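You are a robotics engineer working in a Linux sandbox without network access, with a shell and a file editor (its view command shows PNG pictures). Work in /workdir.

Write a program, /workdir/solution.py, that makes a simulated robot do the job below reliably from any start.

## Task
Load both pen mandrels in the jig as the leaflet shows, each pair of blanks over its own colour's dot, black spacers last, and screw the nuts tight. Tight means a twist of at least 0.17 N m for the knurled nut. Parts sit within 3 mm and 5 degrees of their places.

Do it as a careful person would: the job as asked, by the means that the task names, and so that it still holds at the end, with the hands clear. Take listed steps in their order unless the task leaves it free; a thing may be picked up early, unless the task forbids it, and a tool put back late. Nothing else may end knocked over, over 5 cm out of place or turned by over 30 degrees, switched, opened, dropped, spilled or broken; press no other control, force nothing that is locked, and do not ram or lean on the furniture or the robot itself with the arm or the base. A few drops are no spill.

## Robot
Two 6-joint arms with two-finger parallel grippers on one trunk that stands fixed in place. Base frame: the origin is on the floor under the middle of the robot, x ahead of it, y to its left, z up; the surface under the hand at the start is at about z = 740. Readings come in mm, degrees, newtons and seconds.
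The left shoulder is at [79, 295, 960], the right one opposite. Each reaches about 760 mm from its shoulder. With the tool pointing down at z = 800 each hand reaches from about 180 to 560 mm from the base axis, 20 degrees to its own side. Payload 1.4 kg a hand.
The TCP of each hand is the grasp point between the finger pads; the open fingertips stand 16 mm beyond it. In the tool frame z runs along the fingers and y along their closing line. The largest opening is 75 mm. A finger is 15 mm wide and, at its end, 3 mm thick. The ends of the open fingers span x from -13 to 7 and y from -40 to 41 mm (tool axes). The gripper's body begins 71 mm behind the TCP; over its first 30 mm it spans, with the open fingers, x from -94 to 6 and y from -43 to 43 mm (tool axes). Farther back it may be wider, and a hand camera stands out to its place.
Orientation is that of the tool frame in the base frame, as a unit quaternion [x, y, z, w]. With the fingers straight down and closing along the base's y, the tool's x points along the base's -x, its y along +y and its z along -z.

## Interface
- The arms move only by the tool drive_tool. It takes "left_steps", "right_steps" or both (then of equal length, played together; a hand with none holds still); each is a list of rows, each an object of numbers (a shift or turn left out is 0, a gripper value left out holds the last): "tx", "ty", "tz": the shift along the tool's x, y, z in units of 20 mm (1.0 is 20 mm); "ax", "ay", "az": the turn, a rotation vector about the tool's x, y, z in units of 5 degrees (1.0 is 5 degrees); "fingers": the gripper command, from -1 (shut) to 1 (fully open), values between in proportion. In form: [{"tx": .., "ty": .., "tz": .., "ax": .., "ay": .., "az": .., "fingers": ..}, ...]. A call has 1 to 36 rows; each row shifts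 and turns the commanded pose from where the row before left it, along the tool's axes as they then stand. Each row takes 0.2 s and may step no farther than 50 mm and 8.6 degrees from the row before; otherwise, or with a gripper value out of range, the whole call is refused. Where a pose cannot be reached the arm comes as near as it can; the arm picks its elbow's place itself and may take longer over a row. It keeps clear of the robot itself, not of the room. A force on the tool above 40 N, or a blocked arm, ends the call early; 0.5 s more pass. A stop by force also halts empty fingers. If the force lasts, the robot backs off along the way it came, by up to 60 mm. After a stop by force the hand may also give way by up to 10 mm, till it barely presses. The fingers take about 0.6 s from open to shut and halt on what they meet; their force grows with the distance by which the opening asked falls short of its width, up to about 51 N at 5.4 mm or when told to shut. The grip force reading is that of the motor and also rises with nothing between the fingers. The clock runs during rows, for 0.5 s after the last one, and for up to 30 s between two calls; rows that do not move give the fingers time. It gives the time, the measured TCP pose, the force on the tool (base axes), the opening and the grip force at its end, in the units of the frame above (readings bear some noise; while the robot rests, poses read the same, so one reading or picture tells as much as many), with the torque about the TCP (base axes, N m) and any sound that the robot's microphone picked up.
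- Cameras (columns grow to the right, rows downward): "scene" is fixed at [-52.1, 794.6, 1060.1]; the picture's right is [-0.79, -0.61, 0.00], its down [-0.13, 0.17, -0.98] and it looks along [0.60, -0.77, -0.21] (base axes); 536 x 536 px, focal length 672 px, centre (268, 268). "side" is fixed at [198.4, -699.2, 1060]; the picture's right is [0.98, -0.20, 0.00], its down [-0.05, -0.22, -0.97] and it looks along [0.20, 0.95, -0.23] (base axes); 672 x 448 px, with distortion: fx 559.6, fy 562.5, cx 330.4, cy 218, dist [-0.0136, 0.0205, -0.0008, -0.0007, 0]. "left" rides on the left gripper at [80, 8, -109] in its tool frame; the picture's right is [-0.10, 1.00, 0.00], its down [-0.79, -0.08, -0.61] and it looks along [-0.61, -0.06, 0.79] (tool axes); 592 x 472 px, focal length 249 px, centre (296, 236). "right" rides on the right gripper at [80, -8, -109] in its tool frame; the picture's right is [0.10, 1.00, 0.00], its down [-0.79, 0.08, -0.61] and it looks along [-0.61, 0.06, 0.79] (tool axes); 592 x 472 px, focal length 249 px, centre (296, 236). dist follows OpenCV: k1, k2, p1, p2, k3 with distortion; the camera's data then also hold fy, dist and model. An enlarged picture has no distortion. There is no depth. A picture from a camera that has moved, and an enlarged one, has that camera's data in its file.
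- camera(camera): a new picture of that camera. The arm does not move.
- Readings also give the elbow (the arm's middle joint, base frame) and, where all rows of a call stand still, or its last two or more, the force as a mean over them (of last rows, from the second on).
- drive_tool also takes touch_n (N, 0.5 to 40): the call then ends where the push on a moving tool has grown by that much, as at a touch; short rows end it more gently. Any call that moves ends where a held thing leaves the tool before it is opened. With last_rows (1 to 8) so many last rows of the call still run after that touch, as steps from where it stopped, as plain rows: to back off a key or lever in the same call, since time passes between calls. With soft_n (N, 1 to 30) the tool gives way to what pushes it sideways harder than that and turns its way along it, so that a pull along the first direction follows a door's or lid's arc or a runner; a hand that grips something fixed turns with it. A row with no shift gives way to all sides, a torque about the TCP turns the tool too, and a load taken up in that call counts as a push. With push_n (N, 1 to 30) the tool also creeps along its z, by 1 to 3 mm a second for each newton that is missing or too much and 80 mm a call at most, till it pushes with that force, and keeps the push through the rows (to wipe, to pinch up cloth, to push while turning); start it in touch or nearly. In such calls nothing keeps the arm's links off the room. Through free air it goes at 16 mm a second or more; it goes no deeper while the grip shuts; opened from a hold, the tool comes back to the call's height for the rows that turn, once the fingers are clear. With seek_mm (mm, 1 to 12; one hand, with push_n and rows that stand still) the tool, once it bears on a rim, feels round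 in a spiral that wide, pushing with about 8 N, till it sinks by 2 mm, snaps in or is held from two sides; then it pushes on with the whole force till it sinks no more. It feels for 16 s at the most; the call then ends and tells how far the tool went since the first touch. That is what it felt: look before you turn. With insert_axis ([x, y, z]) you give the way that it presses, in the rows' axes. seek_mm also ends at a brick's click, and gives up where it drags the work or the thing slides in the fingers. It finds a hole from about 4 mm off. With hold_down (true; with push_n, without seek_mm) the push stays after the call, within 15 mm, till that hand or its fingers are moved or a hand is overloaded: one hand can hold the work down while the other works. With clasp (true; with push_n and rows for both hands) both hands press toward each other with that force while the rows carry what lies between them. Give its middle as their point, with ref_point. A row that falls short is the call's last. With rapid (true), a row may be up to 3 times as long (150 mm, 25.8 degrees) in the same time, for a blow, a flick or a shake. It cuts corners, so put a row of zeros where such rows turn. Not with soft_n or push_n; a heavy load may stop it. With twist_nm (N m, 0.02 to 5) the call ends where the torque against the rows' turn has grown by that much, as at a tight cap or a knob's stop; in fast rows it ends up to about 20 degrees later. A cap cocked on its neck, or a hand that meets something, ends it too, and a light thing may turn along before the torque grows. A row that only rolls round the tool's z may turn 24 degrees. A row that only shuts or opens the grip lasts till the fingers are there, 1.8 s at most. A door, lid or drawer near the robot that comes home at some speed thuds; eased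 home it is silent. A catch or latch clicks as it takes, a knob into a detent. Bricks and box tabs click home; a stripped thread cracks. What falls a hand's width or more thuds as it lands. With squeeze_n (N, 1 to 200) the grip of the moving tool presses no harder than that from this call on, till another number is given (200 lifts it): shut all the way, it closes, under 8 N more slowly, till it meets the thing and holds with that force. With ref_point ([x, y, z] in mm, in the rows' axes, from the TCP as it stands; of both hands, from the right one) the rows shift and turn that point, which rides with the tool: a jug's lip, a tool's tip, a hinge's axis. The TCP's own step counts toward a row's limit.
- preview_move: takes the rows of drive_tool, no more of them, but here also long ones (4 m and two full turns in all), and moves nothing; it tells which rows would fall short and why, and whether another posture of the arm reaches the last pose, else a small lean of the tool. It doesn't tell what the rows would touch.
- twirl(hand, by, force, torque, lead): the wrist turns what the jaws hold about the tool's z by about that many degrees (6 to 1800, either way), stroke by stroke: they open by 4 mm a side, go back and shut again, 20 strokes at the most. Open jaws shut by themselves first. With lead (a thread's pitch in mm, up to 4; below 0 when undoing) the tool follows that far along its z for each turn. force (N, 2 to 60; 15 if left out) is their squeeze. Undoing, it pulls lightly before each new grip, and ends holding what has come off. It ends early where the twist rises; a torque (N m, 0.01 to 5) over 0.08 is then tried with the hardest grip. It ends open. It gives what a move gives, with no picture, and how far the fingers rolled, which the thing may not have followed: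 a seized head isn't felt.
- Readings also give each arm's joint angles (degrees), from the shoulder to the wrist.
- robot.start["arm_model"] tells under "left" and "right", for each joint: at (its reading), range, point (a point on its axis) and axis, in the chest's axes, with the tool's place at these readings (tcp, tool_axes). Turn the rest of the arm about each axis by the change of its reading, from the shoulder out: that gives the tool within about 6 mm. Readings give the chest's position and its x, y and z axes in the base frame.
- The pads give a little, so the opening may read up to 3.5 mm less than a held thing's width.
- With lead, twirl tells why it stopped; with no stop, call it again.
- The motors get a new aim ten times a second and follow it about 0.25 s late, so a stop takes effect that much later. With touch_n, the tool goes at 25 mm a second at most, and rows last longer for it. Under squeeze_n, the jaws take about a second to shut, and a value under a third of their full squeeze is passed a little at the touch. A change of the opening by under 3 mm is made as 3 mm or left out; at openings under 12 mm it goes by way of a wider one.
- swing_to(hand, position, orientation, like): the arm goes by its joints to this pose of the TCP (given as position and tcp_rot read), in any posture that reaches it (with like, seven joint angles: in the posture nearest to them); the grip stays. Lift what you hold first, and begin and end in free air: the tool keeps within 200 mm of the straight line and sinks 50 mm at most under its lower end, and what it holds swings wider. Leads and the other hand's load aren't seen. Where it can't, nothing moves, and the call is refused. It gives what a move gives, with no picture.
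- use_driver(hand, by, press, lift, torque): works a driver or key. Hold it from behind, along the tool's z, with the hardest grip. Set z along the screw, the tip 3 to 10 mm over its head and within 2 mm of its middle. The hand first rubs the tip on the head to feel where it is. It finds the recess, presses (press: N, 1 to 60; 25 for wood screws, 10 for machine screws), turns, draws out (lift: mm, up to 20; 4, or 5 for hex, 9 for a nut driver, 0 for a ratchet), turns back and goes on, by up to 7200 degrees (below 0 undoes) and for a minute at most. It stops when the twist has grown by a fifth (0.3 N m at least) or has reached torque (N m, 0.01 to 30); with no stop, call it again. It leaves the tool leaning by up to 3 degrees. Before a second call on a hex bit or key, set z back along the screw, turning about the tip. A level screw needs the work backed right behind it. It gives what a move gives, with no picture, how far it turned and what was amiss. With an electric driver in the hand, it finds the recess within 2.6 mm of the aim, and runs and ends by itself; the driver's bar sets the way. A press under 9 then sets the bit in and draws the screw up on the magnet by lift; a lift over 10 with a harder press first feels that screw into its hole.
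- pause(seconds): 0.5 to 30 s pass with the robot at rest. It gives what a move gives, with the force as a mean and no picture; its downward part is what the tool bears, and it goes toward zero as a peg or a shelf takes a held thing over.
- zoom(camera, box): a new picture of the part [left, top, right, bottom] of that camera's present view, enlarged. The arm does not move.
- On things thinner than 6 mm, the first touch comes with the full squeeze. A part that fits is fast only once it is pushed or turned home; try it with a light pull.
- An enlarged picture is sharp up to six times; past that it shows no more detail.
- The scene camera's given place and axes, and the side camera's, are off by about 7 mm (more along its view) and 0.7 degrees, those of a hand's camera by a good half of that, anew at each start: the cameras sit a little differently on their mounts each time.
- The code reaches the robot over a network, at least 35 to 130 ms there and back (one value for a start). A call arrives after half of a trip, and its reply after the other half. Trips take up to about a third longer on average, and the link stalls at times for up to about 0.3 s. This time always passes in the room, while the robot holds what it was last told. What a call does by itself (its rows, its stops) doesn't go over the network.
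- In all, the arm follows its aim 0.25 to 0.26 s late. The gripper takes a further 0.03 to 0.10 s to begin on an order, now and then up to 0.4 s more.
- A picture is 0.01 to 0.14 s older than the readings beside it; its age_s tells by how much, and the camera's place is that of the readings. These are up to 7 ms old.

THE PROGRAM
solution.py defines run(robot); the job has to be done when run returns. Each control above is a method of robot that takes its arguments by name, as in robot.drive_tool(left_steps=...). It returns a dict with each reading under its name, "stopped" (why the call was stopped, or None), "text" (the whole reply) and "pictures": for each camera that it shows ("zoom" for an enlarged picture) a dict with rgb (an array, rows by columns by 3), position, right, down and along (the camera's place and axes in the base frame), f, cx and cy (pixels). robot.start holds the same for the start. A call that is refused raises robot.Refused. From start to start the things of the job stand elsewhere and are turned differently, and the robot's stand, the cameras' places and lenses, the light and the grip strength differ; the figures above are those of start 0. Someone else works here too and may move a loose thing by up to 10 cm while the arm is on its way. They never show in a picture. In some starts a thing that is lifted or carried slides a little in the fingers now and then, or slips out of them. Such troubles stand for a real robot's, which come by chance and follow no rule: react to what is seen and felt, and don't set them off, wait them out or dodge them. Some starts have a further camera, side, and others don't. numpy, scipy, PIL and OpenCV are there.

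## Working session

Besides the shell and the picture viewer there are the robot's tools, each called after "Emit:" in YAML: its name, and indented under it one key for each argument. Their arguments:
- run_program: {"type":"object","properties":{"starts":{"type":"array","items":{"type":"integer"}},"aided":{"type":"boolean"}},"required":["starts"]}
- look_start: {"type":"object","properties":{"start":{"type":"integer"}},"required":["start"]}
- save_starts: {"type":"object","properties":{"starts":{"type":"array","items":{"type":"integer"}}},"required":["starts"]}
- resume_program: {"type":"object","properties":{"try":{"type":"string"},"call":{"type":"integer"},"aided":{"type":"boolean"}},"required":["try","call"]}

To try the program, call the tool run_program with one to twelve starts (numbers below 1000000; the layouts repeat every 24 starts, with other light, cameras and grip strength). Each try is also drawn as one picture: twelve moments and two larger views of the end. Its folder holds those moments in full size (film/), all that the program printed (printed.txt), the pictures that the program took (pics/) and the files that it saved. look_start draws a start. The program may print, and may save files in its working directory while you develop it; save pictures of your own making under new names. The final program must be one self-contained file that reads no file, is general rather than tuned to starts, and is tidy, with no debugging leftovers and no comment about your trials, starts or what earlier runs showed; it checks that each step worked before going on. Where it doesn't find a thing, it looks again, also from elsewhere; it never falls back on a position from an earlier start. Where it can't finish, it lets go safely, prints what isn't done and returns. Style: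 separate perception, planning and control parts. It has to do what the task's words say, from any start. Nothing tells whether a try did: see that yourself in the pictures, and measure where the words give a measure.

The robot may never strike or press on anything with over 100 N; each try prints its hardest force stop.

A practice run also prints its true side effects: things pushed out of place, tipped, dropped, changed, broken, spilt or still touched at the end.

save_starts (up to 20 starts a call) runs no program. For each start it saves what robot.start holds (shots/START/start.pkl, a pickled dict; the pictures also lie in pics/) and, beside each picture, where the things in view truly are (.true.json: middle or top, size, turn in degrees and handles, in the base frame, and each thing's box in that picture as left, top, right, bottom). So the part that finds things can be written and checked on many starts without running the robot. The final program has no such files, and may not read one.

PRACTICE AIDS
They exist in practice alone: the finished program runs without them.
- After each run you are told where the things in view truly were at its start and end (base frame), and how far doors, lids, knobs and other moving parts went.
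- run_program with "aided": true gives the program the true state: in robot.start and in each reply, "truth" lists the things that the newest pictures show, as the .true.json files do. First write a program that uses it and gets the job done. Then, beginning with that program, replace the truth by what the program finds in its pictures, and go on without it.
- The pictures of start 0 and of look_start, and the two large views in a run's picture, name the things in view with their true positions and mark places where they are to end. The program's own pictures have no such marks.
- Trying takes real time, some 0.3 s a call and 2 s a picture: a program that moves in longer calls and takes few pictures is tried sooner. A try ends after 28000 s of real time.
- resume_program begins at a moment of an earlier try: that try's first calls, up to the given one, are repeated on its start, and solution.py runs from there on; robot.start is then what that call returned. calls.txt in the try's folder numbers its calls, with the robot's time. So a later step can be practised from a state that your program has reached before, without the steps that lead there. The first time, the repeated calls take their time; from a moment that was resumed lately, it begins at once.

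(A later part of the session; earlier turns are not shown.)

```bash
cd /workdir; cat src/a_base.py src/b_perception.py
```

```text
"""Load two pen mandrels in their jig and screw the nuts tight.

Lengths are in mm and angles in degrees, in the robot's base frame.  The file has four parts:
perception, the arms' calibration, planning and control, followed by the job itself.
"""
from contextlib import suppress
from copy import copy
from dataclasses import dataclass, field, replace
from functools import cached_property, partial
from itertools import combinations, product

import cv2
import numpy as np
from scipy.sparse.csgraph import dijkstra
from scipy.spatial.transform import Rotation

# ======================================================================================
# Dimensions of the kit and of the hand
# ======================================================================================

TABLE = 740.0
AREA = ((190.0, 760.0), (-680.0, 680.0))                         # the table within the arms' reach
UP = np.array([0.0, 0.0, 1.0])

PARTS = {"steel": (6.5, 11.0), "brass": (8.0, 12.0), "spacer": (7.5, 16.0), "nut": (12.5, 11.0),
         "yellow": (9.5, 50.0), "purple": (9.5, 50.0)}           # half width and height
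BLANKS = ("yellow", "purple")
COUNTS = {"steel": 4, "brass": 2, "spacer": 2, "nut": 2, "yellow": 2, "purple": 2}
ORDER = ("mandrel", "steel", "blank", "brass", "blank", "steel", "spacer", "nut")
WEIGHTS = {"steel": 0.08, "brass": 0.16, "spacer": 0.1, "nut": 0.4, "yellow": 0.2, "purple": 0.2, "mandrel": 2.0}
CHAMFERS = {"steel": 0.45, "brass": 0.5, "spacer": 0.5, "nut": 0.9}
BLANK_CHAMFERS = (1.1, 0.6)                              # along it, and round its ends
BORE, BORE_MOUTH = 3.3, 4.15

JIG_HEIGHT, JIG_HALF, JIG_FOOT = 67.0, (33.0, 85.0), (47.0, 99.0)
SOCKET_OFFSET, SOCKET_MOUTH, DOT_OFFSET, DOT_RADIUS = 55.0, 13.3, 23.5, 6.5
RACK_HEIGHT, RACK_HALF, RACK_FOOT, RACK_PITCH = 56.0, (56.0, 23.0), (80.0, 36.0), 68.0
FOOT_HEIGHT, RACK_SEAT = 8.0, 11.0
SOCKET_DEPTH, HEX_TURN = 10.0, 0.0

MANDREL, SHANK, COLLAR_TOP = 240.0, 46.0, 72.0                   # measured from its lower end
THREAD, PITCH, NUT_START = 16.0, 1.0, 228.5
ROD_RADIUS, COLLAR_FLAT, SHANK_RADIUS, SHANK_END = 3.1, 11.0, 8.75, 7.7

HEIGHTS = {"jig": JIG_HEIGHT, "rack": RACK_HEIGHT, "socket": 0.0, "mandrel": MANDREL,
           **{kind: height for kind, (_, height) in PARTS.items()}}

FULL_GAP = 75.0


class Trouble(Exception):
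    """A step did not work."""


# ======================================================================================
# Geometry
# ======================================================================================

def unit(v):
    return v / (np.linalg.norm(v, axis=-1, keepdims=True) + 1e-12)


def turned(vector):
    """Matrices of rotation vectors that are given in degrees."""
    vector = np.asarray(vector, float)
    flat = Rotation.from_rotvec(np.radians(vector.reshape(-1, 3))).as_matrix()
    return flat.reshape(vector.shape + (3,))


def turn_of(matrix):
    """Rotation vectors, in degrees, of matrices."""
    flat = Rotation.from_matrix(matrix.reshape(-1, 3, 3)).as_rotvec(degrees=True)
    return flat.reshape(matrix.shape[:-1])


def yawed(angle):
    return turned(np.multiply.outer(angle, UP))


def heading(angle):
    return yawed(angle)[..., 0]


def bearing(v):
    return np.degrees(np.arctan2(v[..., 1], v[..., 0]))


def wrap(angle, period=360.0):
    return (angle + period / 2) % period - period / 2


def evenly(limit, step):
    """Values from -limit to limit, about step apart, with zero among them."""
    count = int(limit / step + 0.5)
    return np.arange(-count, count + 1) * limit / max(count, 1)


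def level_distance(a, b):
    return np.linalg.norm((np.asarray(a) - b)[..., :2], axis=-1)


def tool_axes(azimuth, tilt, spin=0.0):
    """The tool leaning by tilt from straight down toward azimuth, then rolled by spin."""
    return (yawed(azimuth) @ turned(np.multiply.outer(180.0 - np.asarray(tilt), [0, 1, 0]))
            @ yawed(spin))


def pose_of(place, axes):
    """Homogeneous matrices of places and axes."""
    place, axes = np.asarray(place, float), np.asarray(axes, float)
    pose = np.zeros(np.broadcast_shapes(place.shape[:-1], axes.shape[:-2]) + (4, 4))
    pose[..., :3, :3], pose[..., :3, 3], pose[..., 3, 3] = axes, place, 1.0
    return pose


def shifted(pose, shift):
    return pose_of(pose[..., :3, 3] + shift, pose[..., :3, :3])


def swung(pose, centre, angles):
    """A pose turned about the upright through centre, rising and sinking as on the thread."""
    return pose_of(centre + np.multiply.outer(angles, UP) * PITCH / 360, yawed(angles)) @ shifted(pose, -centre)


def carried(pose, points):
    """Points given in a pose's own axes, in the frame of that pose."""
    return points @ np.swapaxes(pose[..., :3, :3], -1, -2) + pose[..., None, :3, 3]


def difference(goal, pose):
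    """The shift and the turn that take pose to goal."""
    turn = turn_of(goal[..., :3, :3] @ np.swapaxes(pose[..., :3, :3], -1, -2))
    return np.concatenate([goal[..., :3, 3] - pose[..., :3, 3], turn], -1)


@dataclass(eq=False)
class Body:
    """A rigid thing; `at` is the middle of its lower face."""
    kind: str
    at: np.ndarray
    axes: np.ndarray = field(default_factory=lambda: np.eye(3))
    score: float = 0.0
    colours: tuple = ()
    feature: object = None                               # the piece of it that is looked for, if not all
    pivot: float = None                                  # the height of that piece

    def point(self, local):
        return self.at + np.asarray(local, float) @ self.axes.T

    def local(self, point):
        return (point - self.at) @ self.axes

    @property
    def yaw(self):
        return bearing(self.axes[:, 0])

    @property
    def height(self):
        return HEIGHTS[self.kind]

    @property
    def middle(self):
        return self.point([0, 0, self.height / 2 if self.pivot is None else self.pivot])

    @property
    def top(self):
        return self.point([0, 0, self.height])

    @property
    def pose(self):
        return pose_of(self.at, self.axes)

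    def moved(self, shift, turn=(0, 0, 0)):
        """A copy that is shifted, and turned about its middle."""
        turn = turned(turn)
        return replace(self, at=self.middle + shift + turn @ (self.at - self.middle), axes=turn @ self.axes)

    def posed(self, pose):
        return replace(self, at=pose[:3, 3].copy(), axes=pose[:3, :3].copy())

# ======================================================================================
# Perception
# ======================================================================================

def sample(image, pixels):
    """The image's values at any array of pixel places; zero outside of it."""
    flat = pixels.reshape(-1, 2).astype(np.float32)
    count = len(flat)
    width = max(1, min(count, 4096))
    padded = np.zeros((count + -count % width, 2), np.float32)
    padded[:count] = flat
    values = cv2.remap(image, padded.reshape(-1, width, 2), None, cv2.INTER_LINEAR)
    return values.reshape(len(padded), -1)[:count].reshape(pixels.shape[:-1] + image.shape[2:])


class Edges:
    """Strength and direction of the colour edges in an image."""

    def __init__(self, rgb, mask):
        self.colour = cv2.GaussianBlur(np.log(rgb.astype(np.float32) + 20), (0, 0), 1.0)
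        across = cv2.Sobel(self.colour, -1, 1, 0, scale=1 / 8)
        down = cv2.Sobel(self.colour, -1, 0, 1, scale=1 / 8)
        add = np.ones((1, 3), np.float32)
        xx, yy, xy = (cv2.transform(p, add) for p in (across * across, down * down, across * down))
        self.tensor = np.dstack([xx, yy, xy])
        self.noise = float(max(6 * np.median((xx + yy)[::5, ::5]), 2e-4))
        self.direction = np.dstack([xx - yy, 2 * xy]) / (xx + yy + self.noise)[..., None]
        if mask is not None:
            self.direction[mask > 0] = 0

    def agreement(self, pixels, normals):
        """Near 1 where an edge runs across the normal, near 0 on plain or jumbled ground."""
        seen, x, y = sample(self.direction, pixels), normals[..., 0], normals[..., 1]
        return seen[..., 0] * (x * x - y * y) + seen[..., 1] * 2 * x * y

    def nearest(self, pixels, normals, reach):
        """How far along each normal the next edge lies, and how clear it is."""
        steps = np.arange(-reach, reach + 0.01, 0.5)
        tensor = sample(self.tensor, pixels[:, None] + normals[:, None] * steps[:, None])
        x, y = normals[:, :1], normals[:, 1:]
        slope = np.sqrt(np.maximum(0, tensor[..., 0] * x * x + tensor[..., 1] * y * y
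                                   + 2 * tensor[..., 2] * x * y))
        peaks = np.zeros_like(slope)
        inner = slope[:, 1:-1]
        peaks[:, 1:-1] = inner * ((inner >= slope[:, :-2]) & (inner > slope[:, 2:]))
        merit = peaks / (peaks + 2 * self.noise ** 0.5) * np.exp(-0.85 * (steps / reach) ** 2)
        best, rows = np.clip(merit.argmax(1), 1, len(steps) - 2), np.arange(len(pixels))
        a, b, c = (slope[rows, best + k] for k in (-1, 0, 1))
        between = np.clip(0.5 * (a - c) / np.minimum(a - 2 * b + c, -1e-9), -1, 1)
        power = peaks[rows, best] ** 2
        return steps[best] + 0.5 * between, power / (power + self.noise)


class View:
    """A picture with the pose of its camera; `mask` is set where the hand hides the scene."""

    def __init__(self, picture):
        self.rgb = np.asarray(picture["rgb"])
        self.focal = picture["f"]
        self.centre = np.array([picture["cx"], picture["cy"]]) - 0.5
        self.pose = pose_of(picture["position"],
                            turned(turn_of(np.c_[picture["right"], picture["down"], picture["along"]])))
        self.mask = None

    eye = property(lambda self: self.pose[:3, 3])
    axes = property(lambda self: self.pose[:3, :3])
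    size = property(lambda self: np.array(self.rgb.shape[1::-1]))

    @cached_property
    def edges(self):
        return Edges(self.rgb, self.mask)

    def forget(self):
        self.__dict__.pop("edges", None)

    def cut(self, points, border=25):
        """The part of the view round these points; None if few of them are in it."""
        shown = self.shows(points)
        if shown.mean() < 0.3:
            return None
        pixels = self.project(points[shown])
        low = np.maximum(pixels.min(0) - border, 0).astype(int)
        window = tuple(slice(low[k], int(pixels[:, k].max() + border)) for k in (1, 0))
        part = copy(self)
        part.forget()
        part.rgb, part.centre = self.rgb[window], self.centre - low
        part.mask = None if self.mask is None else self.mask[window].copy()
        return part

    def reduced(self, share):
        """The same view with fewer pixels."""
        small, size = copy(self), np.round(self.size * share).astype(int)
        small.forget()
        small.rgb = cv2.resize(self.rgb, size, interpolation=cv2.INTER_AREA)
        small.mask = None if self.mask is None else cv2.resize(self.mask, size, interpolation=cv2.INTER_AREA)
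        small.focal, small.centre = self.focal * size[0] / self.size[0], (self.centre + 0.5) * size / self.size - 0.5
        return small

    def hide(self, points):
        """Mask what lies behind the hull of these points."""
        if self.mask is None:
            self.mask = np.zeros(self.rgb.shape[:2], np.uint8)
        if self.depth(points).min() > 10:
            cv2.fillConvexPoly(self.mask, cv2.convexHull(self.project(points).astype(np.int32)), 255)

    def depth(self, points):
        return (points - self.eye) @ self.axes[:, 2]

    def project(self, points):
        local = (points - self.eye) @ self.axes
        return self.centre + self.focal * local[..., :2] / np.maximum(local[..., 2:], 1.0)

    def ray(self, pixels):
        slope = (np.asarray(pixels, float) - self.centre) / self.focal
        return np.concatenate([slope, np.ones_like(slope[..., :1])], -1) @ self.axes.T

    def at_height(self, pixels, height):
        ray = self.ray(pixels)
        return self.eye + ray * (height - self.eye[2]) / np.minimum(ray[..., 2:], -1e-3)

    def open_at(self, pixels):
        inside = ((pixels > 2) & (pixels < self.size - 3)).all(-1)
        return inside if self.mask is None else inside & (sample(self.mask, pixels) == 0)

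    def shows(self, points):
        return self.open_at(self.project(points)) & (self.depth(points) > 20)

    def trace(self, points, tangents):
        """Pixels and normals of a contour."""
        pixels = self.project(points)
        along = unit(self.project(points + 0.05 * tangents) - pixels)
        return pixels, np.stack([-along[..., 1], along[..., 0]], -1)


# ---- Contours: points with tangents in a thing's own axes, as seen from an eye ---------

def arc(radius, height, count, middle=0.0, half=180.0, centre=(0.0, 0.0)):
    angle = np.radians(middle + half * (2 * (np.arange(count) + 0.5) / count - 1))
    cos, sin = np.cos(angle), np.sin(angle)
    return np.c_[centre[0] + radius * cos, centre[1] + radius * sin, np.full(count, height),
                 -sin, cos, np.zeros(count)]


def line(start, end, count):
    start, way = np.array(start, float), np.subtract(end, start)
    share = (np.arange(count)[:, None] + 0.5) / count
    return np.c_[start + way * share, np.tile(unit(way), (count, 1))]


def flanks(radius, low, high, eye, count):
    """The two lines that bound a cylinder."""
    half = np.arccos(min(1.0, radius / np.hypot(*eye[:2])))
    angles = np.arctan2(eye[1], eye[0]) + np.array([-half, half])
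    return [line([x, y, low], [x, y, high], count)
            for x, y in zip(radius * np.cos(angles), radius * np.sin(angles))]


def polygon(flat, sides, centre=(0.0, 0.0)):
    """Corners of a regular polygon that has a side facing along y."""
    angle = np.pi / 2 + (np.arange(sides) + 0.5) * 2 * np.pi / sides
    return centre + np.c_[np.cos(angle), np.sin(angle)] * flat / np.cos(np.pi / sides)


def prism(corners, low, high, eye, count, upright, rounding=0.0):
    """The visible rims and the bounding edges of a prism."""
    following = np.roll(corners, -1, 0)
    way = following - corners
    facing = (eye[0] - corners[:, 0]) * way[:, 1] - (eye[1] - corners[:, 1]) * way[:, 0] > 0
    lines = []
    for i, (a, b) in enumerate(zip(corners, following)):
        lines += [line([*a, z], [*b, z], count)
                  for z, exposed in ((high, eye[2] > high), (low, eye[2] < low))
                  if exposed or facing[i]]
        if facing[i] != facing[i - 1]:
            a = a - rounding * unit(a)
            lines.append(line([*a, low], [*a, high], upright))
    return lines


def rims(profile, eye, count):
    """The edges of a turned shape that face the eye; its profile runs outward, up and inward."""
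    faces, lines = unit(np.diff(profile, axis=0)), []
    for corner, pair in zip(profile[1:], zip(faces, faces[1:])):
        ring = arc(*corner, count)
        sight = unit(eye - ring[:, :3])
        outward = sight[:, 0] * ring[:, 4] - sight[:, 1] * ring[:, 3]
        lines.append(ring[np.maximum(*[rise * outward - run * sight[:, 2] for run, rise in pair]) > 0.03])
< truncated lines 368-559 >
...farther, 0.015 if thread else 0.03), turns, 2)
    spread = [3, 3, 3, *np.maximum(np.abs(turning) / 2, [tipping, tipping, 0])]
    first = fit(rough, [coarse], spread, (2, 2), 2)
    ray = (first.middle - view.eye) / view.depth(first.middle)
    starts = [first] + [first.moved(view.eye + ray * (depth + change) - first.middle) for change in (-2.5, 0, 2.5)]
    for _ in range(1 + 2 * thread):                      # a fit may lock onto a thread's wrong turn
        found = [fit(start, [view], spread, (3, 2, 2), 3) for start in starts]
        for trial in found:
            trial.score = match(trial, view, 3, 0.5) or 0.0
        best = max(found, key=lambda trial: trial.score)
        starts = [best] + [best.moved(view.axes @ [side, rise * PITCH, 0] + ray * change)
                           for side, rise, change in product((-0.4, 0.4), (-1, 0, 1), (-2.2, 2.2))]
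    return best


@dataclass
class Fix:
    """A body as one look found it; its place is less sure along the line of sight than across it."""
    body: Body
    sight: np.ndarray
    along: float = 1.0
    view: View = None

    def weight(self, blur):
        """blur is how far the hand's readings may have strayed since the look."""
        across, along = 0.12 ** 2 + blur ** 2, self.along ** 2 + blur ** 2
        return np.eye(3) / across + np.outer(self.sight, self.sight) * (1 / along - 1 / across)


def combined(fixes, blur=0.8):
    """The body of the last fix, moved to the place that fits them all."""
    weights = np.array([fix.weight(blur * (fix is not fixes[-1])) for fix in fixes])
    places = np.array([fix.body.middle for fix in fixes])
    trust = np.ones(len(fixes))
    for _ in range(4):
        place = np.linalg.solve(np.einsum("n,nij->ij", trust, weights), np.einsum("n,nij,nj->i", trust, weights, places))
        trust = 1 / (1 + np.einsum("ni,nij,nj->n", places - place, weights, places - place) / 5)
    return fixes[-1].body.moved(place - places[-1])


# ---- Colours ---------------------------------------------------------------------------

def tint(colour):
    """Brightness, yellowness and purpleness of a colour given as logarithms over the table's."""
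    red, green, blue = np.moveaxis(colour, -1, 0)
    return (red + green + blue) / 3, (red + green) / 2 - blue, (red + blue) / 2 - green


def table_colour(view):
    """The commonest pale, plain colour in the view."""
    colour = view.edges.colour[::6, ::6].reshape(-1, 3)
    light, yellow, purple = tint(colour)
    plain = np.linalg.norm(view.edges.direction[::6, ::6], axis=-1).ravel() < 0.3
    pale = plain & (light > np.percentile(light, 90) - 0.45) & (yellow < 0.4) & (np.abs(purple) < 0.15)
    return np.median(colour[pale] if pale.sum() > 20 else colour, 0)


def colour_of(body, view):
    """The tint of a part against the table round it."""
    radius, height = PARTS[body.kind]
    toward = bearing(body.local(view.eye))
    inside = np.vstack([arc((radius + BORE_MOUTH) / 2, height, 10)]
                       + [arc(radius * 0.9, height * z, 5, toward, 55) for z in (0.3, 0.5, 0.7)])
    pixels = view.project(body.point(inside[:, :3]))
    shown = view.open_at(pixels)
    own = np.median(sample(view.edges.colour, pixels[shown] if shown.any() else pixels), 0)
    table = table_colour(view)
    rim = view.project(body.at + np.vstack([arc(radius + gap, 0, 16)[:, :3] for gap in (5, 11)]))
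    around = sample(view.edges.colour, rim)
    light, yellow, purple = tint(around - table)
    bare = (light > -0.6) & (np.abs(yellow) < 0.17) & (np.abs(purple) < 0.08)
    return (*tint(own - (np.median(around[bare], 0) if bare.sum() > 5 else table)), bare.mean())


def kinds_for(light, yellow, purple):
    if yellow > 0.38 and purple < 0.05:
        return ("brass", "nut", "yellow")
    if purple > 0.17 and yellow < 0.2:
        return ("purple",)
    if abs(purple) < 0.14 and -0.25 < yellow < 0.33:
        return ("spacer",) if light < -0.8 else ("steel",)
    return ()


# ---- Finding the loose parts -----------------------------------------------------------

def ring_kernel(radius):
    """Weights that sum up the edge directions round a circle."""
    half = int(radius + 2)
    x, y = np.meshgrid(*[np.arange(-half, half + 1.0)] * 2)
    band = np.maximum(0, 1 - np.abs(np.hypot(x, y) - radius) / 1.2)
    angle = 2 * np.arctan2(y, x)
    return [(band * wave(angle) / band.sum()).astype(np.float32) for wave in (np.cos, np.sin)]


def round_marks(view, height, cell=0.8, range_=520.0):
    """Pixels where a bore or a small round face may lie on a level plane."""
    border = np.stack(np.meshgrid(*[np.linspace(0, n, 24) for n in view.size]), -1).reshape(-1, 2)
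    ground = view.at_height(border, height)
    ground = ground[level_distance(ground, view.eye) < range_]
    if len(ground) < 20:
        return np.zeros((0, 2))
    xs, ys = (np.arange(ground[:, k].min() - 10, ground[:, k].max() + 10, cell) for k in (0, 1))
    corner = np.array([xs[0], ys[0], height]) - view.eye
    lens = np.array([[view.focal, 0, view.centre[0]], [0, view.focal, view.centre[1]], [0, 0, 1]])
    warp = lens @ view.axes.T @ np.c_[[cell, 0, 0], [0, cell, 0], corner]
    plan = cv2.warpPerspective(cv2.GaussianBlur(view.rgb, (0, 0), 0.6), warp, (len(xs), len(ys)),
                               flags=cv2.INTER_LINEAR | cv2.WARP_INVERSE_MAP,
                               borderMode=cv2.BORDER_REPLICATE)
    colour = np.log(plan.astype(np.float32) + 20)
    across, down = (cv2.Sobel(colour, -1, *order, scale=1 / 8) for order in ((1, 0), (0, 1)))
    add = np.ones((1, 3), np.float32)
    xx, yy, xy = (cv2.transform(p, add) for p in (across * across, down * down, across * down))
    total = xx + yy + view.edges.noise * 1.5
    cos, sin = (xx - yy) / total, 2 * xy / total

    def rings(*radii):
        return np.max([cv2.filter2D(cos, -1, a) + cv2.filter2D(sin, -1, b)
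                       for a, b in (ring_kernel(r / cell) for r in radii)], 0)

    bore, rim = rings(3.4, 4.4), rings(6.3, 7.5)
    merit = np.maximum(np.maximum(bore, rim), 0.65 * (bore + rim))
    rows, columns = np.nonzero((merit > 0.5) & (merit == cv2.dilate(merit, np.ones((11, 11)))))
    order = np.argsort(-merit[rows, columns])[:70]
    places = np.c_[xs[columns], ys[rows], np.full(len(rows), height)][order]
    return view.project(places[view.shows(places) & (level_distance(places, view.eye) < range_)])


def settle(body, view, slack=0.1):
    """Fit a part in one view, letting its distance vary by the share slack, and rate it."""
    distance = np.linalg.norm(body.middle - view.eye)
    spread = [slack * distance] * 3 + [0, 0, 20 if body.kind in BLANKS else 0]
    detail = 1 if view.focal / distance < 3 else 2
    body = fit(body, [view], spread, (3, 2, 2), detail)
    body.score = match(body, view, 1, 0.75) or 0.0
    *colour, bare = colour_of(body, view)
    if body.kind not in kinds_for(*colour) or bare < 0.3:
        body.score = 0.0
    return body


def find_parts(view, least=0.6):
    """The parts that stand on the table in this view."""
    table, found = table_colour(view), []
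    for pixel in round_marks(view, TABLE + 12):
        face = view.project(view.at_height(pixel, TABLE + 12) + arc(5.8, 0, 12)[:, :3])
        light, yellow, purple = tint(np.median(sample(view.edges.colour, face), 0) - table)
        kinds = kinds_for(light, yellow, purple)
        if kinds == ("steel",):
            kinds += ("spacer",)
        if light > 0.1:                                  # a face that mirrors a lamp
            kinds = ("steel", "brass", "nut")
        tried = []
        for kind in kinds:
            height = PARTS[kind][1]
            body = Body(kind, view.at_height(pixel, TABLE + height) - height * UP)
            body = slide(body, view, 3, (0.92, 1.0, 1.08), np.outer(range(0, 90 if kind in BLANKS else 1, 10), UP))
            if body.score > least - 0.25:
                tried.append(settle(body, view))
        found += sorted(tried, key=lambda b: -b.score)[:1]
    kept = []
    for body in sorted(found, key=lambda b: -b.score):
        pixel = view.project(body.middle)
        place = view.at_height(pixel, TABLE + body.height / 2)
        scale = view.depth(place) / view.depth(body.middle)
        body.at = place - UP * body.height / 2
        if body.score > least and 0.8 < scale < 1.25 and all(
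                level_distance(body.at, other.at) > 12 for other in kept):
            kept.append(body)
    return kept


# ---- Finding the jig and the mandrels --------------------------------------------------

def views_of(body, views):
    cuts = [view.cut(contour(body, view.eye)[0]) for view in views]
    return [cut for cut in cuts if cut is not None]


def confirm(body, views, spread, reaches=(6, 4, 3, 2)):
    """Fit a body to all views that show it, and rate it by the better half of them."""
    cuts = views_of(body, views)
    body = fit(body, cuts, spread, reaches)
    scores = sorted(match(body, cut, 1, 0.3) or 0.0 for cut in cuts)
    body.score = float(np.mean(scores[len(scores) // 2:])) if scores else 0.0
    return body


def dots(view):
    """Places on the level of the jig's plate where the view shows a yellow or a purple dot."""
    _, yellow, purple = tint(view.edges.colour - table_colour(view))
    places = []
    for blobs in ((yellow > 0.75) & (purple < -0.2), (purple > 0.25) & (yellow < 0.1)):
        _, _, stats, pixels = cv2.connectedComponentsWithStats(blobs.astype(np.uint8))
        corners = view.at_height(pixels[1:, None] + [[0, 0], [1, 0], [0, 1]], TABLE + JIG_HEIGHT)
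        cell = np.abs(np.cross(corners[:, 1] - corners[:, 0], corners[:, 2] - corners[:, 0])[:, 2])
        share = stats[1:, cv2.CC_STAT_AREA] * cell / (np.pi * DOT_RADIUS ** 2)
        places.append(corners[(share > 0.5) & (share < 1.7), 0])
    view.forget()
    return places


def find_jig(views):
    """The jig, with its y toward the purple dot; None if it is not seen."""
    tried = []
    for view in views:
        for yellow, purple in product(*dots(view)):
            if abs(level_distance(yellow, purple) - 2 * SOCKET_OFFSET) < 8:
                for side in (1, -1):
                    axes = yawed(bearing(purple - yellow) - 90 * side)
                    at = (yellow + purple) / 2 + axes @ [DOT_OFFSET, 0, -JIG_HEIGHT]
                    jig = fit(Body("jig", at, axes), [view], [4, 4, 4, 0, 0, 3], (6, 4, 3, 2))
                    jig.score, jig.colours = match(jig, view, 1, 0.5) or 0.0, ("yellow", "purple")[::side]
                    tried.append(jig)
        view.forget()
    best = max(tried, key=lambda jig: jig.score, default=None)
    return confirm(best, views, [4, 4, 3, 0, 0, 3]) if best and best.score > 0.5 else None


def find_rods(views, count, cell=3.0):
    """The likeliest places of upright mandrels, voted for by the upright edges in the views."""
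    xs, ys = np.arange(*AREA[0], cell), np.arange(*AREA[1], cell)
    grid = np.stack(np.meshgrid(xs, ys, [0.0], indexing="ij"), -1).reshape(-1, 3).astype(np.float32)
    votes, chances = np.zeros(len(grid)), np.zeros(len(grid))
    for view in views:
        blurred = cv2.GaussianBlur(view.edges.direction, (0, 0), 2.5)
        near = np.nonzero(view.shows(grid + (TABLE + 110) * UP))[0]
        for height in np.arange(90, 200, 12):
            pixels, normals = view.trace(grid[near] + (TABLE + height) * UP, UP)
            shown, (x, y), seen = view.open_at(pixels), normals.T, sample(blurred, pixels)
            votes[near] += shown * np.clip(seen[:, 0] * (x * x - y * y) + 2 * seen[:, 1] * x * y, 0, 0.5)
            chances[near] += shown
        view.forget()
    merit = (votes / (chances + 8)).reshape(len(xs), len(ys))
    peaks = np.flatnonzero(merit == cv2.dilate(merit, np.ones((13, 13))))
    return grid[peaks[np.argsort(-merit.ravel()[peaks])[:count]]]


def find_mandrels(views):
    """The two mandrels and their rack; None if they are not seen."""
    rods = [confirm(Body("mandrel", place + (TABLE + RACK_SEAT) * UP), views, [3, 3, 0, 0, 0, 0])
            for place in find_rods(views, 6)]
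    pairs = [(a, b) for a, b in combinations(rods, 2)
             if abs(level_distance(a.at, b.at) - RACK_PITCH) < 7 and min(a.score, b.score) > 0.4]
    if not pairs:
        return None
    a, b = max(pairs, key=lambda pair: pair[0].score + pair[1].score)
    axes = yawed(bearing(b.at - a.at))
    return replace(a, axes=axes), replace(b, axes=axes), Body("rack", (a.at + b.at) / 2 - RACK_SEAT * UP, axes)


# ---- Other things on the table ---------------------------------------------------------

def find_clutter(views, explained, cell=4.0):
    """Circles (place, radius) over the large patches that no view shows as bare table."""
    xs, ys = np.arange(AREA[0][0] + 60, AREA[0][1], cell), np.arange(*AREA[1], cell)
    cells = np.stack(np.meshgrid(xs, ys, TABLE, indexing="ij"), -1)[:, :, 0]
    seen, bare = np.zeros(cells.shape[:2], bool), explained(cells)
    for view in views:
        pixels = view.project(cells)
        shown = (view.shows(cells) & (pixels[..., 1] < 0.8 * view.size[1])
                 & (level_distance(cells, view.eye) < 2.5 * (view.eye[2] - TABLE)))
        light, yellow, purple = tint(sample(view.edges.colour, pixels) - table_colour(view))
        seen |= shown
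        bare |= shown & (light > -0.55) & (np.abs(yellow) < 0.17) & (np.abs(purple) < 0.08)
        view.forget()
    covered = cv2.medianBlur((seen & ~bare).astype(np.uint8), 5)
    depth, circles = cv2.distanceTransform(np.pad(covered, 1), cv2.DIST_L2, 5)[1:-1, 1:-1] * cell, []
    while depth.max() > 18 and len(circles) < 14:
        index = np.unravel_index(depth.argmax(), depth.shape)
        circles.append((cells[index], depth[index]))
        depth[level_distance(cells, cells[index]) + depth < depth[index] + 14] = 0
    return circles


# ---- The hand's own fingertips ---------------------------------------------------------

def find_fingertips(views, expected):
    """Pixels of the two dark fingertips, in views that differ only in what lies behind them."""
    grey = np.percentile([cv2.cvtColor(view.rgb, cv2.COLOR_RGB2GRAY) for view in views], 80, axis=0)
    tips = []
    for column, row in expected.astype(int):
        top, left = max(row - 60, 0), column - 70
        patch = grey[top:, left:column + 70]
        dark, light = np.percentile(patch, 3), np.median(patch)
        cover = np.clip((light - patch) / (light - dark) * 1.6 - 0.3, 0, 1)
        _, labels = cv2.connectedComponents((cover > 0.5).astype(np.uint8))
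        finger = labels == np.bincount(labels[-1], minlength=2)[1:].argmax() + 1
        cover *= cv2.dilate(finger.astype(np.uint8), np.ones((3, 3)))
        if not 200 < cover.sum() < 6000:
            return None
        end = np.interp(30.0, cover.sum(1).cumsum(), np.arange(len(cover)) + 0.5)
        cap = cover[:int(end) + 6].sum(0)
        tips.append([left + cap @ np.arange(len(cap)) / cap.sum(), top + end])
    return np.array(tips)
```

```bash
cd /workdir; sed -n 185,385p src/b_perception.py
```

```text
        ring = arc(*corner, count)
        sight = unit(eye - ring[:, :3])
        outward = sight[:, 0] * ring[:, 4] - sight[:, 1] * ring[:, 3]
        lines.append(ring[np.maximum(*[rise * outward - run * sight[:, 2] for run, rise in pair]) > 0.03])
    return lines


def outer_lines(profile, eye, count):
    """The lines that bound a slender turned shape on both sides."""
    side = unit(np.cross(UP, eye))
    return [line(sign * r * side + low * UP, sign * s * side + high * UP, count)
            for (r, low), (s, high) in zip(profile, profile[1:]) for sign in (-1, 1)]


def outline(corners, eye, spacing):
    """The lines that bound a convex shape."""
    rays = corners - eye
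    ahead = unit(rays.mean(0))
    flat = rays @ np.linalg.svd(ahead[None])[2][1:].T / (rays @ ahead)[:, None]
    ring = corners[cv2.convexHull(flat.astype(np.float32), returnPoints=False).ravel()]
    counts = (np.linalg.norm(np.roll(ring, -1, 0) - ring, axis=1) / spacing).astype(int)
    return [line(a, b, count) for a, b, count in zip(ring, np.roll(ring, -1, 0), counts) if count > 1]


def part_contour(kind, eye, detail):
    radius, height = PARTS[kind]
    toward = bearing(eye)
    if kind in BLANKS and detail > 2:
        side, end = BLANK_CHAMFERS
        section = np.array([(x * a, y * b) for x, y in product((1, -1), repeat=2)
                            for a, b in ((radius, radius - side), (radius - side, radius))])
        lines = outline(np.vstack([np.c_[section * (1 - inset / radius), np.full(8, z)] for inset, z
                                   in ((end, 0), (0, end), (0, height - end), (end, height))]), eye, 1.3)
    elif kind in BLANKS:
        lines = prism(polygon(radius, 4), 0.1, height - 0.1, eye, 4 * detail, 9 * detail, 0.4)
    elif detail > 2:
        inner, low, high = radius - CHAMFERS[kind], CHAMFERS[kind], height - CHAMFERS[kind]
        lines = flanks(radius, low, high, eye, 4 * detail) + rims(
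            [(0, 0), (inner, 0), (radius, low), (radius, high), (inner, height), (0, height)], eye, 16 * detail)
    else:
        half = np.degrees(np.arccos(min(1.0, radius / np.hypot(*eye[:2]))))
        lines = flanks(radius, 0.5, height - 0.5, eye, 4 * detail)
        for z, exposed in ((height - 0.15, eye[2] > height), (0.15, eye[2] < 0)):
            lines.append(arc(radius - 0.15, z, 20 * detail) if exposed
                         else arc(radius - 0.15, z, 10 * detail, toward, half))
    for z, inward in ((height, -0.85), (0.0, 0.85)):
        steepness = (z - eye[2]) * np.sign(inward) / np.hypot(*eye[:2])
        if steepness > 0.04 and detail == 1:
            lines.append(arc((BORE + BORE_MOUTH) / 2, z + inward / 2, 8))
        elif steepness > 0.04:
            lines += [arc(BORE_MOUTH, z, 6 * detail)] + [arc(BORE, z + inward, 3 * detail, toward + 180, 70)] * int(steepness > 0.2)
    return lines


def tip_contour(eye, detail, bare):
    """The upper end of a mandrel, down to the height bare."""
    shoulder = MANDREL - THREAD
    thread = [(3.0 if k % 2 else 2.47, MANDREL - 1.1 - k * PITCH / 2) for k in range(28, -1, -1)]
    lines = outer_lines(thread, eye, 1) + outer_lines([thread[-1], (1.92, MANDREL)], eye, detail)
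    lines += rims([thread[-1], (1.92, MANDREL), (0, MANDREL)], eye, 6 * detail)
    lines.append(arc(ROD_RADIUS, shoulder, 5 * detail, bearing(eye), 70))
    if bare < shoulder - 3:
        lines += flanks(ROD_RADIUS, bare, shoulder, eye, int((shoulder - bare) * detail / 3))
    return lines


def rod_contour(eye, detail, low, high):
    return flanks(ROD_RADIUS, low, high, eye, 6 * detail)


def collar_contour(eye, detail, sunk=0.0):
    """A mandrel's hexagon, less what is sunk in a socket, with a piece of its rod."""
    corners, lines = polygon(COLLAR_FLAT, 6), flanks(ROD_RADIUS, COLLAR_TOP + 2, COLLAR_TOP + 24, eye, 5 * detail)
    lines += [edge for edge in prism(corners, SHANK + 0.5 + sunk, COLLAR_TOP - 2, eye, 2 * detail, 6 * detail)
              if not sunk or edge[-1, 2] > SHANK + 1 + sunk]
    return lines + [edge for edge in prism(corners * 0.84, COLLAR_TOP - 0.1, COLLAR_TOP, eye, 2 * detail, 1)
                    if len(edge) > 1 and edge[0, 2] > COLLAR_TOP - 0.05]


def shank_contour(eye, detail):
    """A mandrel's hexagon and the taper under it."""
    return (collar_contour(eye, detail) + [arc(SHANK_END, 0.3, 6 * detail, bearing(eye), 80)]
            + outer_lines([(SHANK_END, 1), (SHANK_RADIUS - 0.1, SHANK - 5)], eye, 10 * detail))


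def socket_contour(eye, detail):
    """The chamfered mouth of a socket, with its dot."""
    lines = [arc(DOT_RADIUS, 0, 10 * detail, centre=(-DOT_OFFSET, 0))]
    for flat, z in ((SOCKET_MOUTH, 0.0), (SOCKET_MOUTH - 2, -2.0)):
        corners = polygon(flat, 6)
        lines += [line([*a, z], [*b, z], 3 * detail) for a, b in zip(corners, np.roll(corners, -1, 0))
                  if z == 0 or unit(a + b) @ unit(eye[:2]) < -0.3]
    return lines


def jig_contour(eye, detail):
    x, y = JIG_HALF
    z = JIG_HEIGHT - 0.8
    lines = [line([s * x, 4 - y, z], [s * x, y - 4, z], 12 * detail) for s in (-1, 1)]
    for side in (-1, 1):
        lines.append(line([4 - x, side * y, z], [x - 4, side * y, z], 6 * detail))
        lines.append(arc(DOT_RADIUS, JIG_HEIGHT, 12 * detail, centre=(-DOT_OFFSET, side * SOCKET_OFFSET)))
        corners = polygon(SOCKET_MOUTH, 6, np.array([0, side * SOCKET_OFFSET]))
        lines += [line([*a, JIG_HEIGHT], [*b, JIG_HEIGHT], 2 * detail)
                  for a, b in zip(corners, np.roll(corners, -1, 0))]
    return lines


def whole(body, eye, detail):
    if body.kind == "jig":
        return jig_contour(eye, detail)
    if body.kind == "socket":
        return socket_contour(eye, detail)
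    if body.kind == "mandrel":
        return flanks(ROD_RADIUS, COLLAR_TOP + 3, MANDREL - THREAD, eye, 12 * detail)
    return part_contour(body.kind, eye, detail)


def contour(body, eye, detail=1):
    """Points and tangents, in the base frame, of the edges that a body shows to an eye."""
    eye = body.local(eye)
    lines = np.vstack(body.feature(eye, detail) if body.feature else whole(body, eye, detail))
    return body.point(lines[:, :3]), lines[:, 3:] @ body.axes.T


# ---- Matching contours with pictures ---------------------------------------------------

def match(body, view, detail=1, least=0.6):
    """How well the picture shows the body's contour; None if too little of it is in view."""
    points, tangents = contour(body, view.eye, detail)
    shown = view.shows(points)
    if shown.mean() < least:
        return None
    return float(view.edges.agreement(*view.trace(points, tangents))[shown].mean())


def fit(body, views, spread, reaches=(4, 3, 2, 2), detail=2):
    """Move a body so that its contour lies on the edges in the views.

    spread tells how far the pose may be off: three shifts and three turns about its middle.
    """
    spread = np.maximum(np.array(spread, float), 1e-4)
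    moved = np.zeros(6)
    for reach in reaches:
        slopes, gaps, weights = [np.zeros((0, 6))], [[]], [[]]
        for view in views:
            points, tangents = contour(body, view.eye, detail)
            shown = view.shows(points)
            if shown.sum() < 6:
                continue
            points = points[shown]
            pixels, normals = view.trace(points, tangents[shown])
            gap, weight = view.edges.nearest(pixels, normals, reach)
            local = (points - view.eye) @ view.axes
            inward = -(normals * local[:, :2]).sum(1) / local[:, 2]
            shift = (np.c_[normals, inward] * view.focal / local[:, 2:]) @ view.axes.T
            slopes.append(np.c_[shift, np.radians(np.cross(points - body.middle, shift))])
            gaps.append(gap)
            weights.append(weight)
        slope, gap, weight = np.vstack(slopes), np.concatenate(gaps), np.concatenate(weights)
        step = np.zeros(6)
        for scale in (reach, reach / 2, reach / 3, reach / 3):
            trust = 0.3 * weight / (1 + ((gap - slope @ step) / scale) ** 2)
            step = np.linalg.solve((slope.T * trust) @ slope + np.diag(spread ** -2.0),
                                   (slope.T * trust) @ gap - moved / spread ** 2)
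        moved += step
        body = body.moved(step[:3], step[3:])
    return body


def slide(body, view, radius, scales=(1.0,), turns=((0, 0, 0),), detail=1):
    """Search radius pixels round the body's place in one view; scales move it along the line of sight."""
    steps = np.arange(-int(radius), int(radius) + 1)
    shifts = np.stack(np.meshgrid(steps, steps), -1).reshape(-1, 2).astype(np.float32)
    middle = view.project(body.middle)
    best = replace(body, score=-1.0)
    for turn in turns:
        trial = body.moved(0.0, turn)
        pixels, normals = view.trace(*contour(trial, view.eye, detail))
        for scale in scales:
            tried = (middle + (pixels - middle) * scale).astype(np.float32) + shifts[:, None]
            scores = view.edges.agreement(tried, normals.astype(np.float32)).mean(1)
            k = scores.argmax()
            if scores[k] > best.score:
                place = view.eye + view.ray(middle + shifts[k]) * view.depth(body.middle) / scale
                best = replace(trial.moved(place - body.middle), score=float(scores[k]))
    return best


def locate(body, view, radius, turning=(0, 0, 0), farther=0.03, tipping=0.0):
    """Find a body in a close view: within radius mm, a turn either way and a share of its distance."""
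    depth, turning = view.depth(body.middle), np.array(turning, float)
    turns = np.outer(evenly(np.linalg.norm(turning), 3.0), unit(turning))
    thread = body.kind == "mandrel" and (body.pivot or 0) > MANDREL - THREAD
    coarse = view.reduced(min(1.0, (6.0 if thread else 2.5) * depth / view.focal))
    rough = slide(body, coarse, radius * coarse.focal / depth, 1 + evenly(farther, 0.015 if thread else 0.03), turns, 2)
    spread = [3, 3, 3, *np.maximum(np.abs(turning) / 2, [tipping, tipping, 0])]
    first = fit(rough, [coarse], spread, (2, 2), 2)
    ray = (first.middle - view.eye) / view.depth(first.middle)
    starts = [first] + [first.moved(view.eye + ray * (depth + change) - first.middle) for change in (-2.5, 0, 2.5)]
    for _ in range(1 + 2 * thread):                      # a fit may lock onto a thread's wrong turn
```

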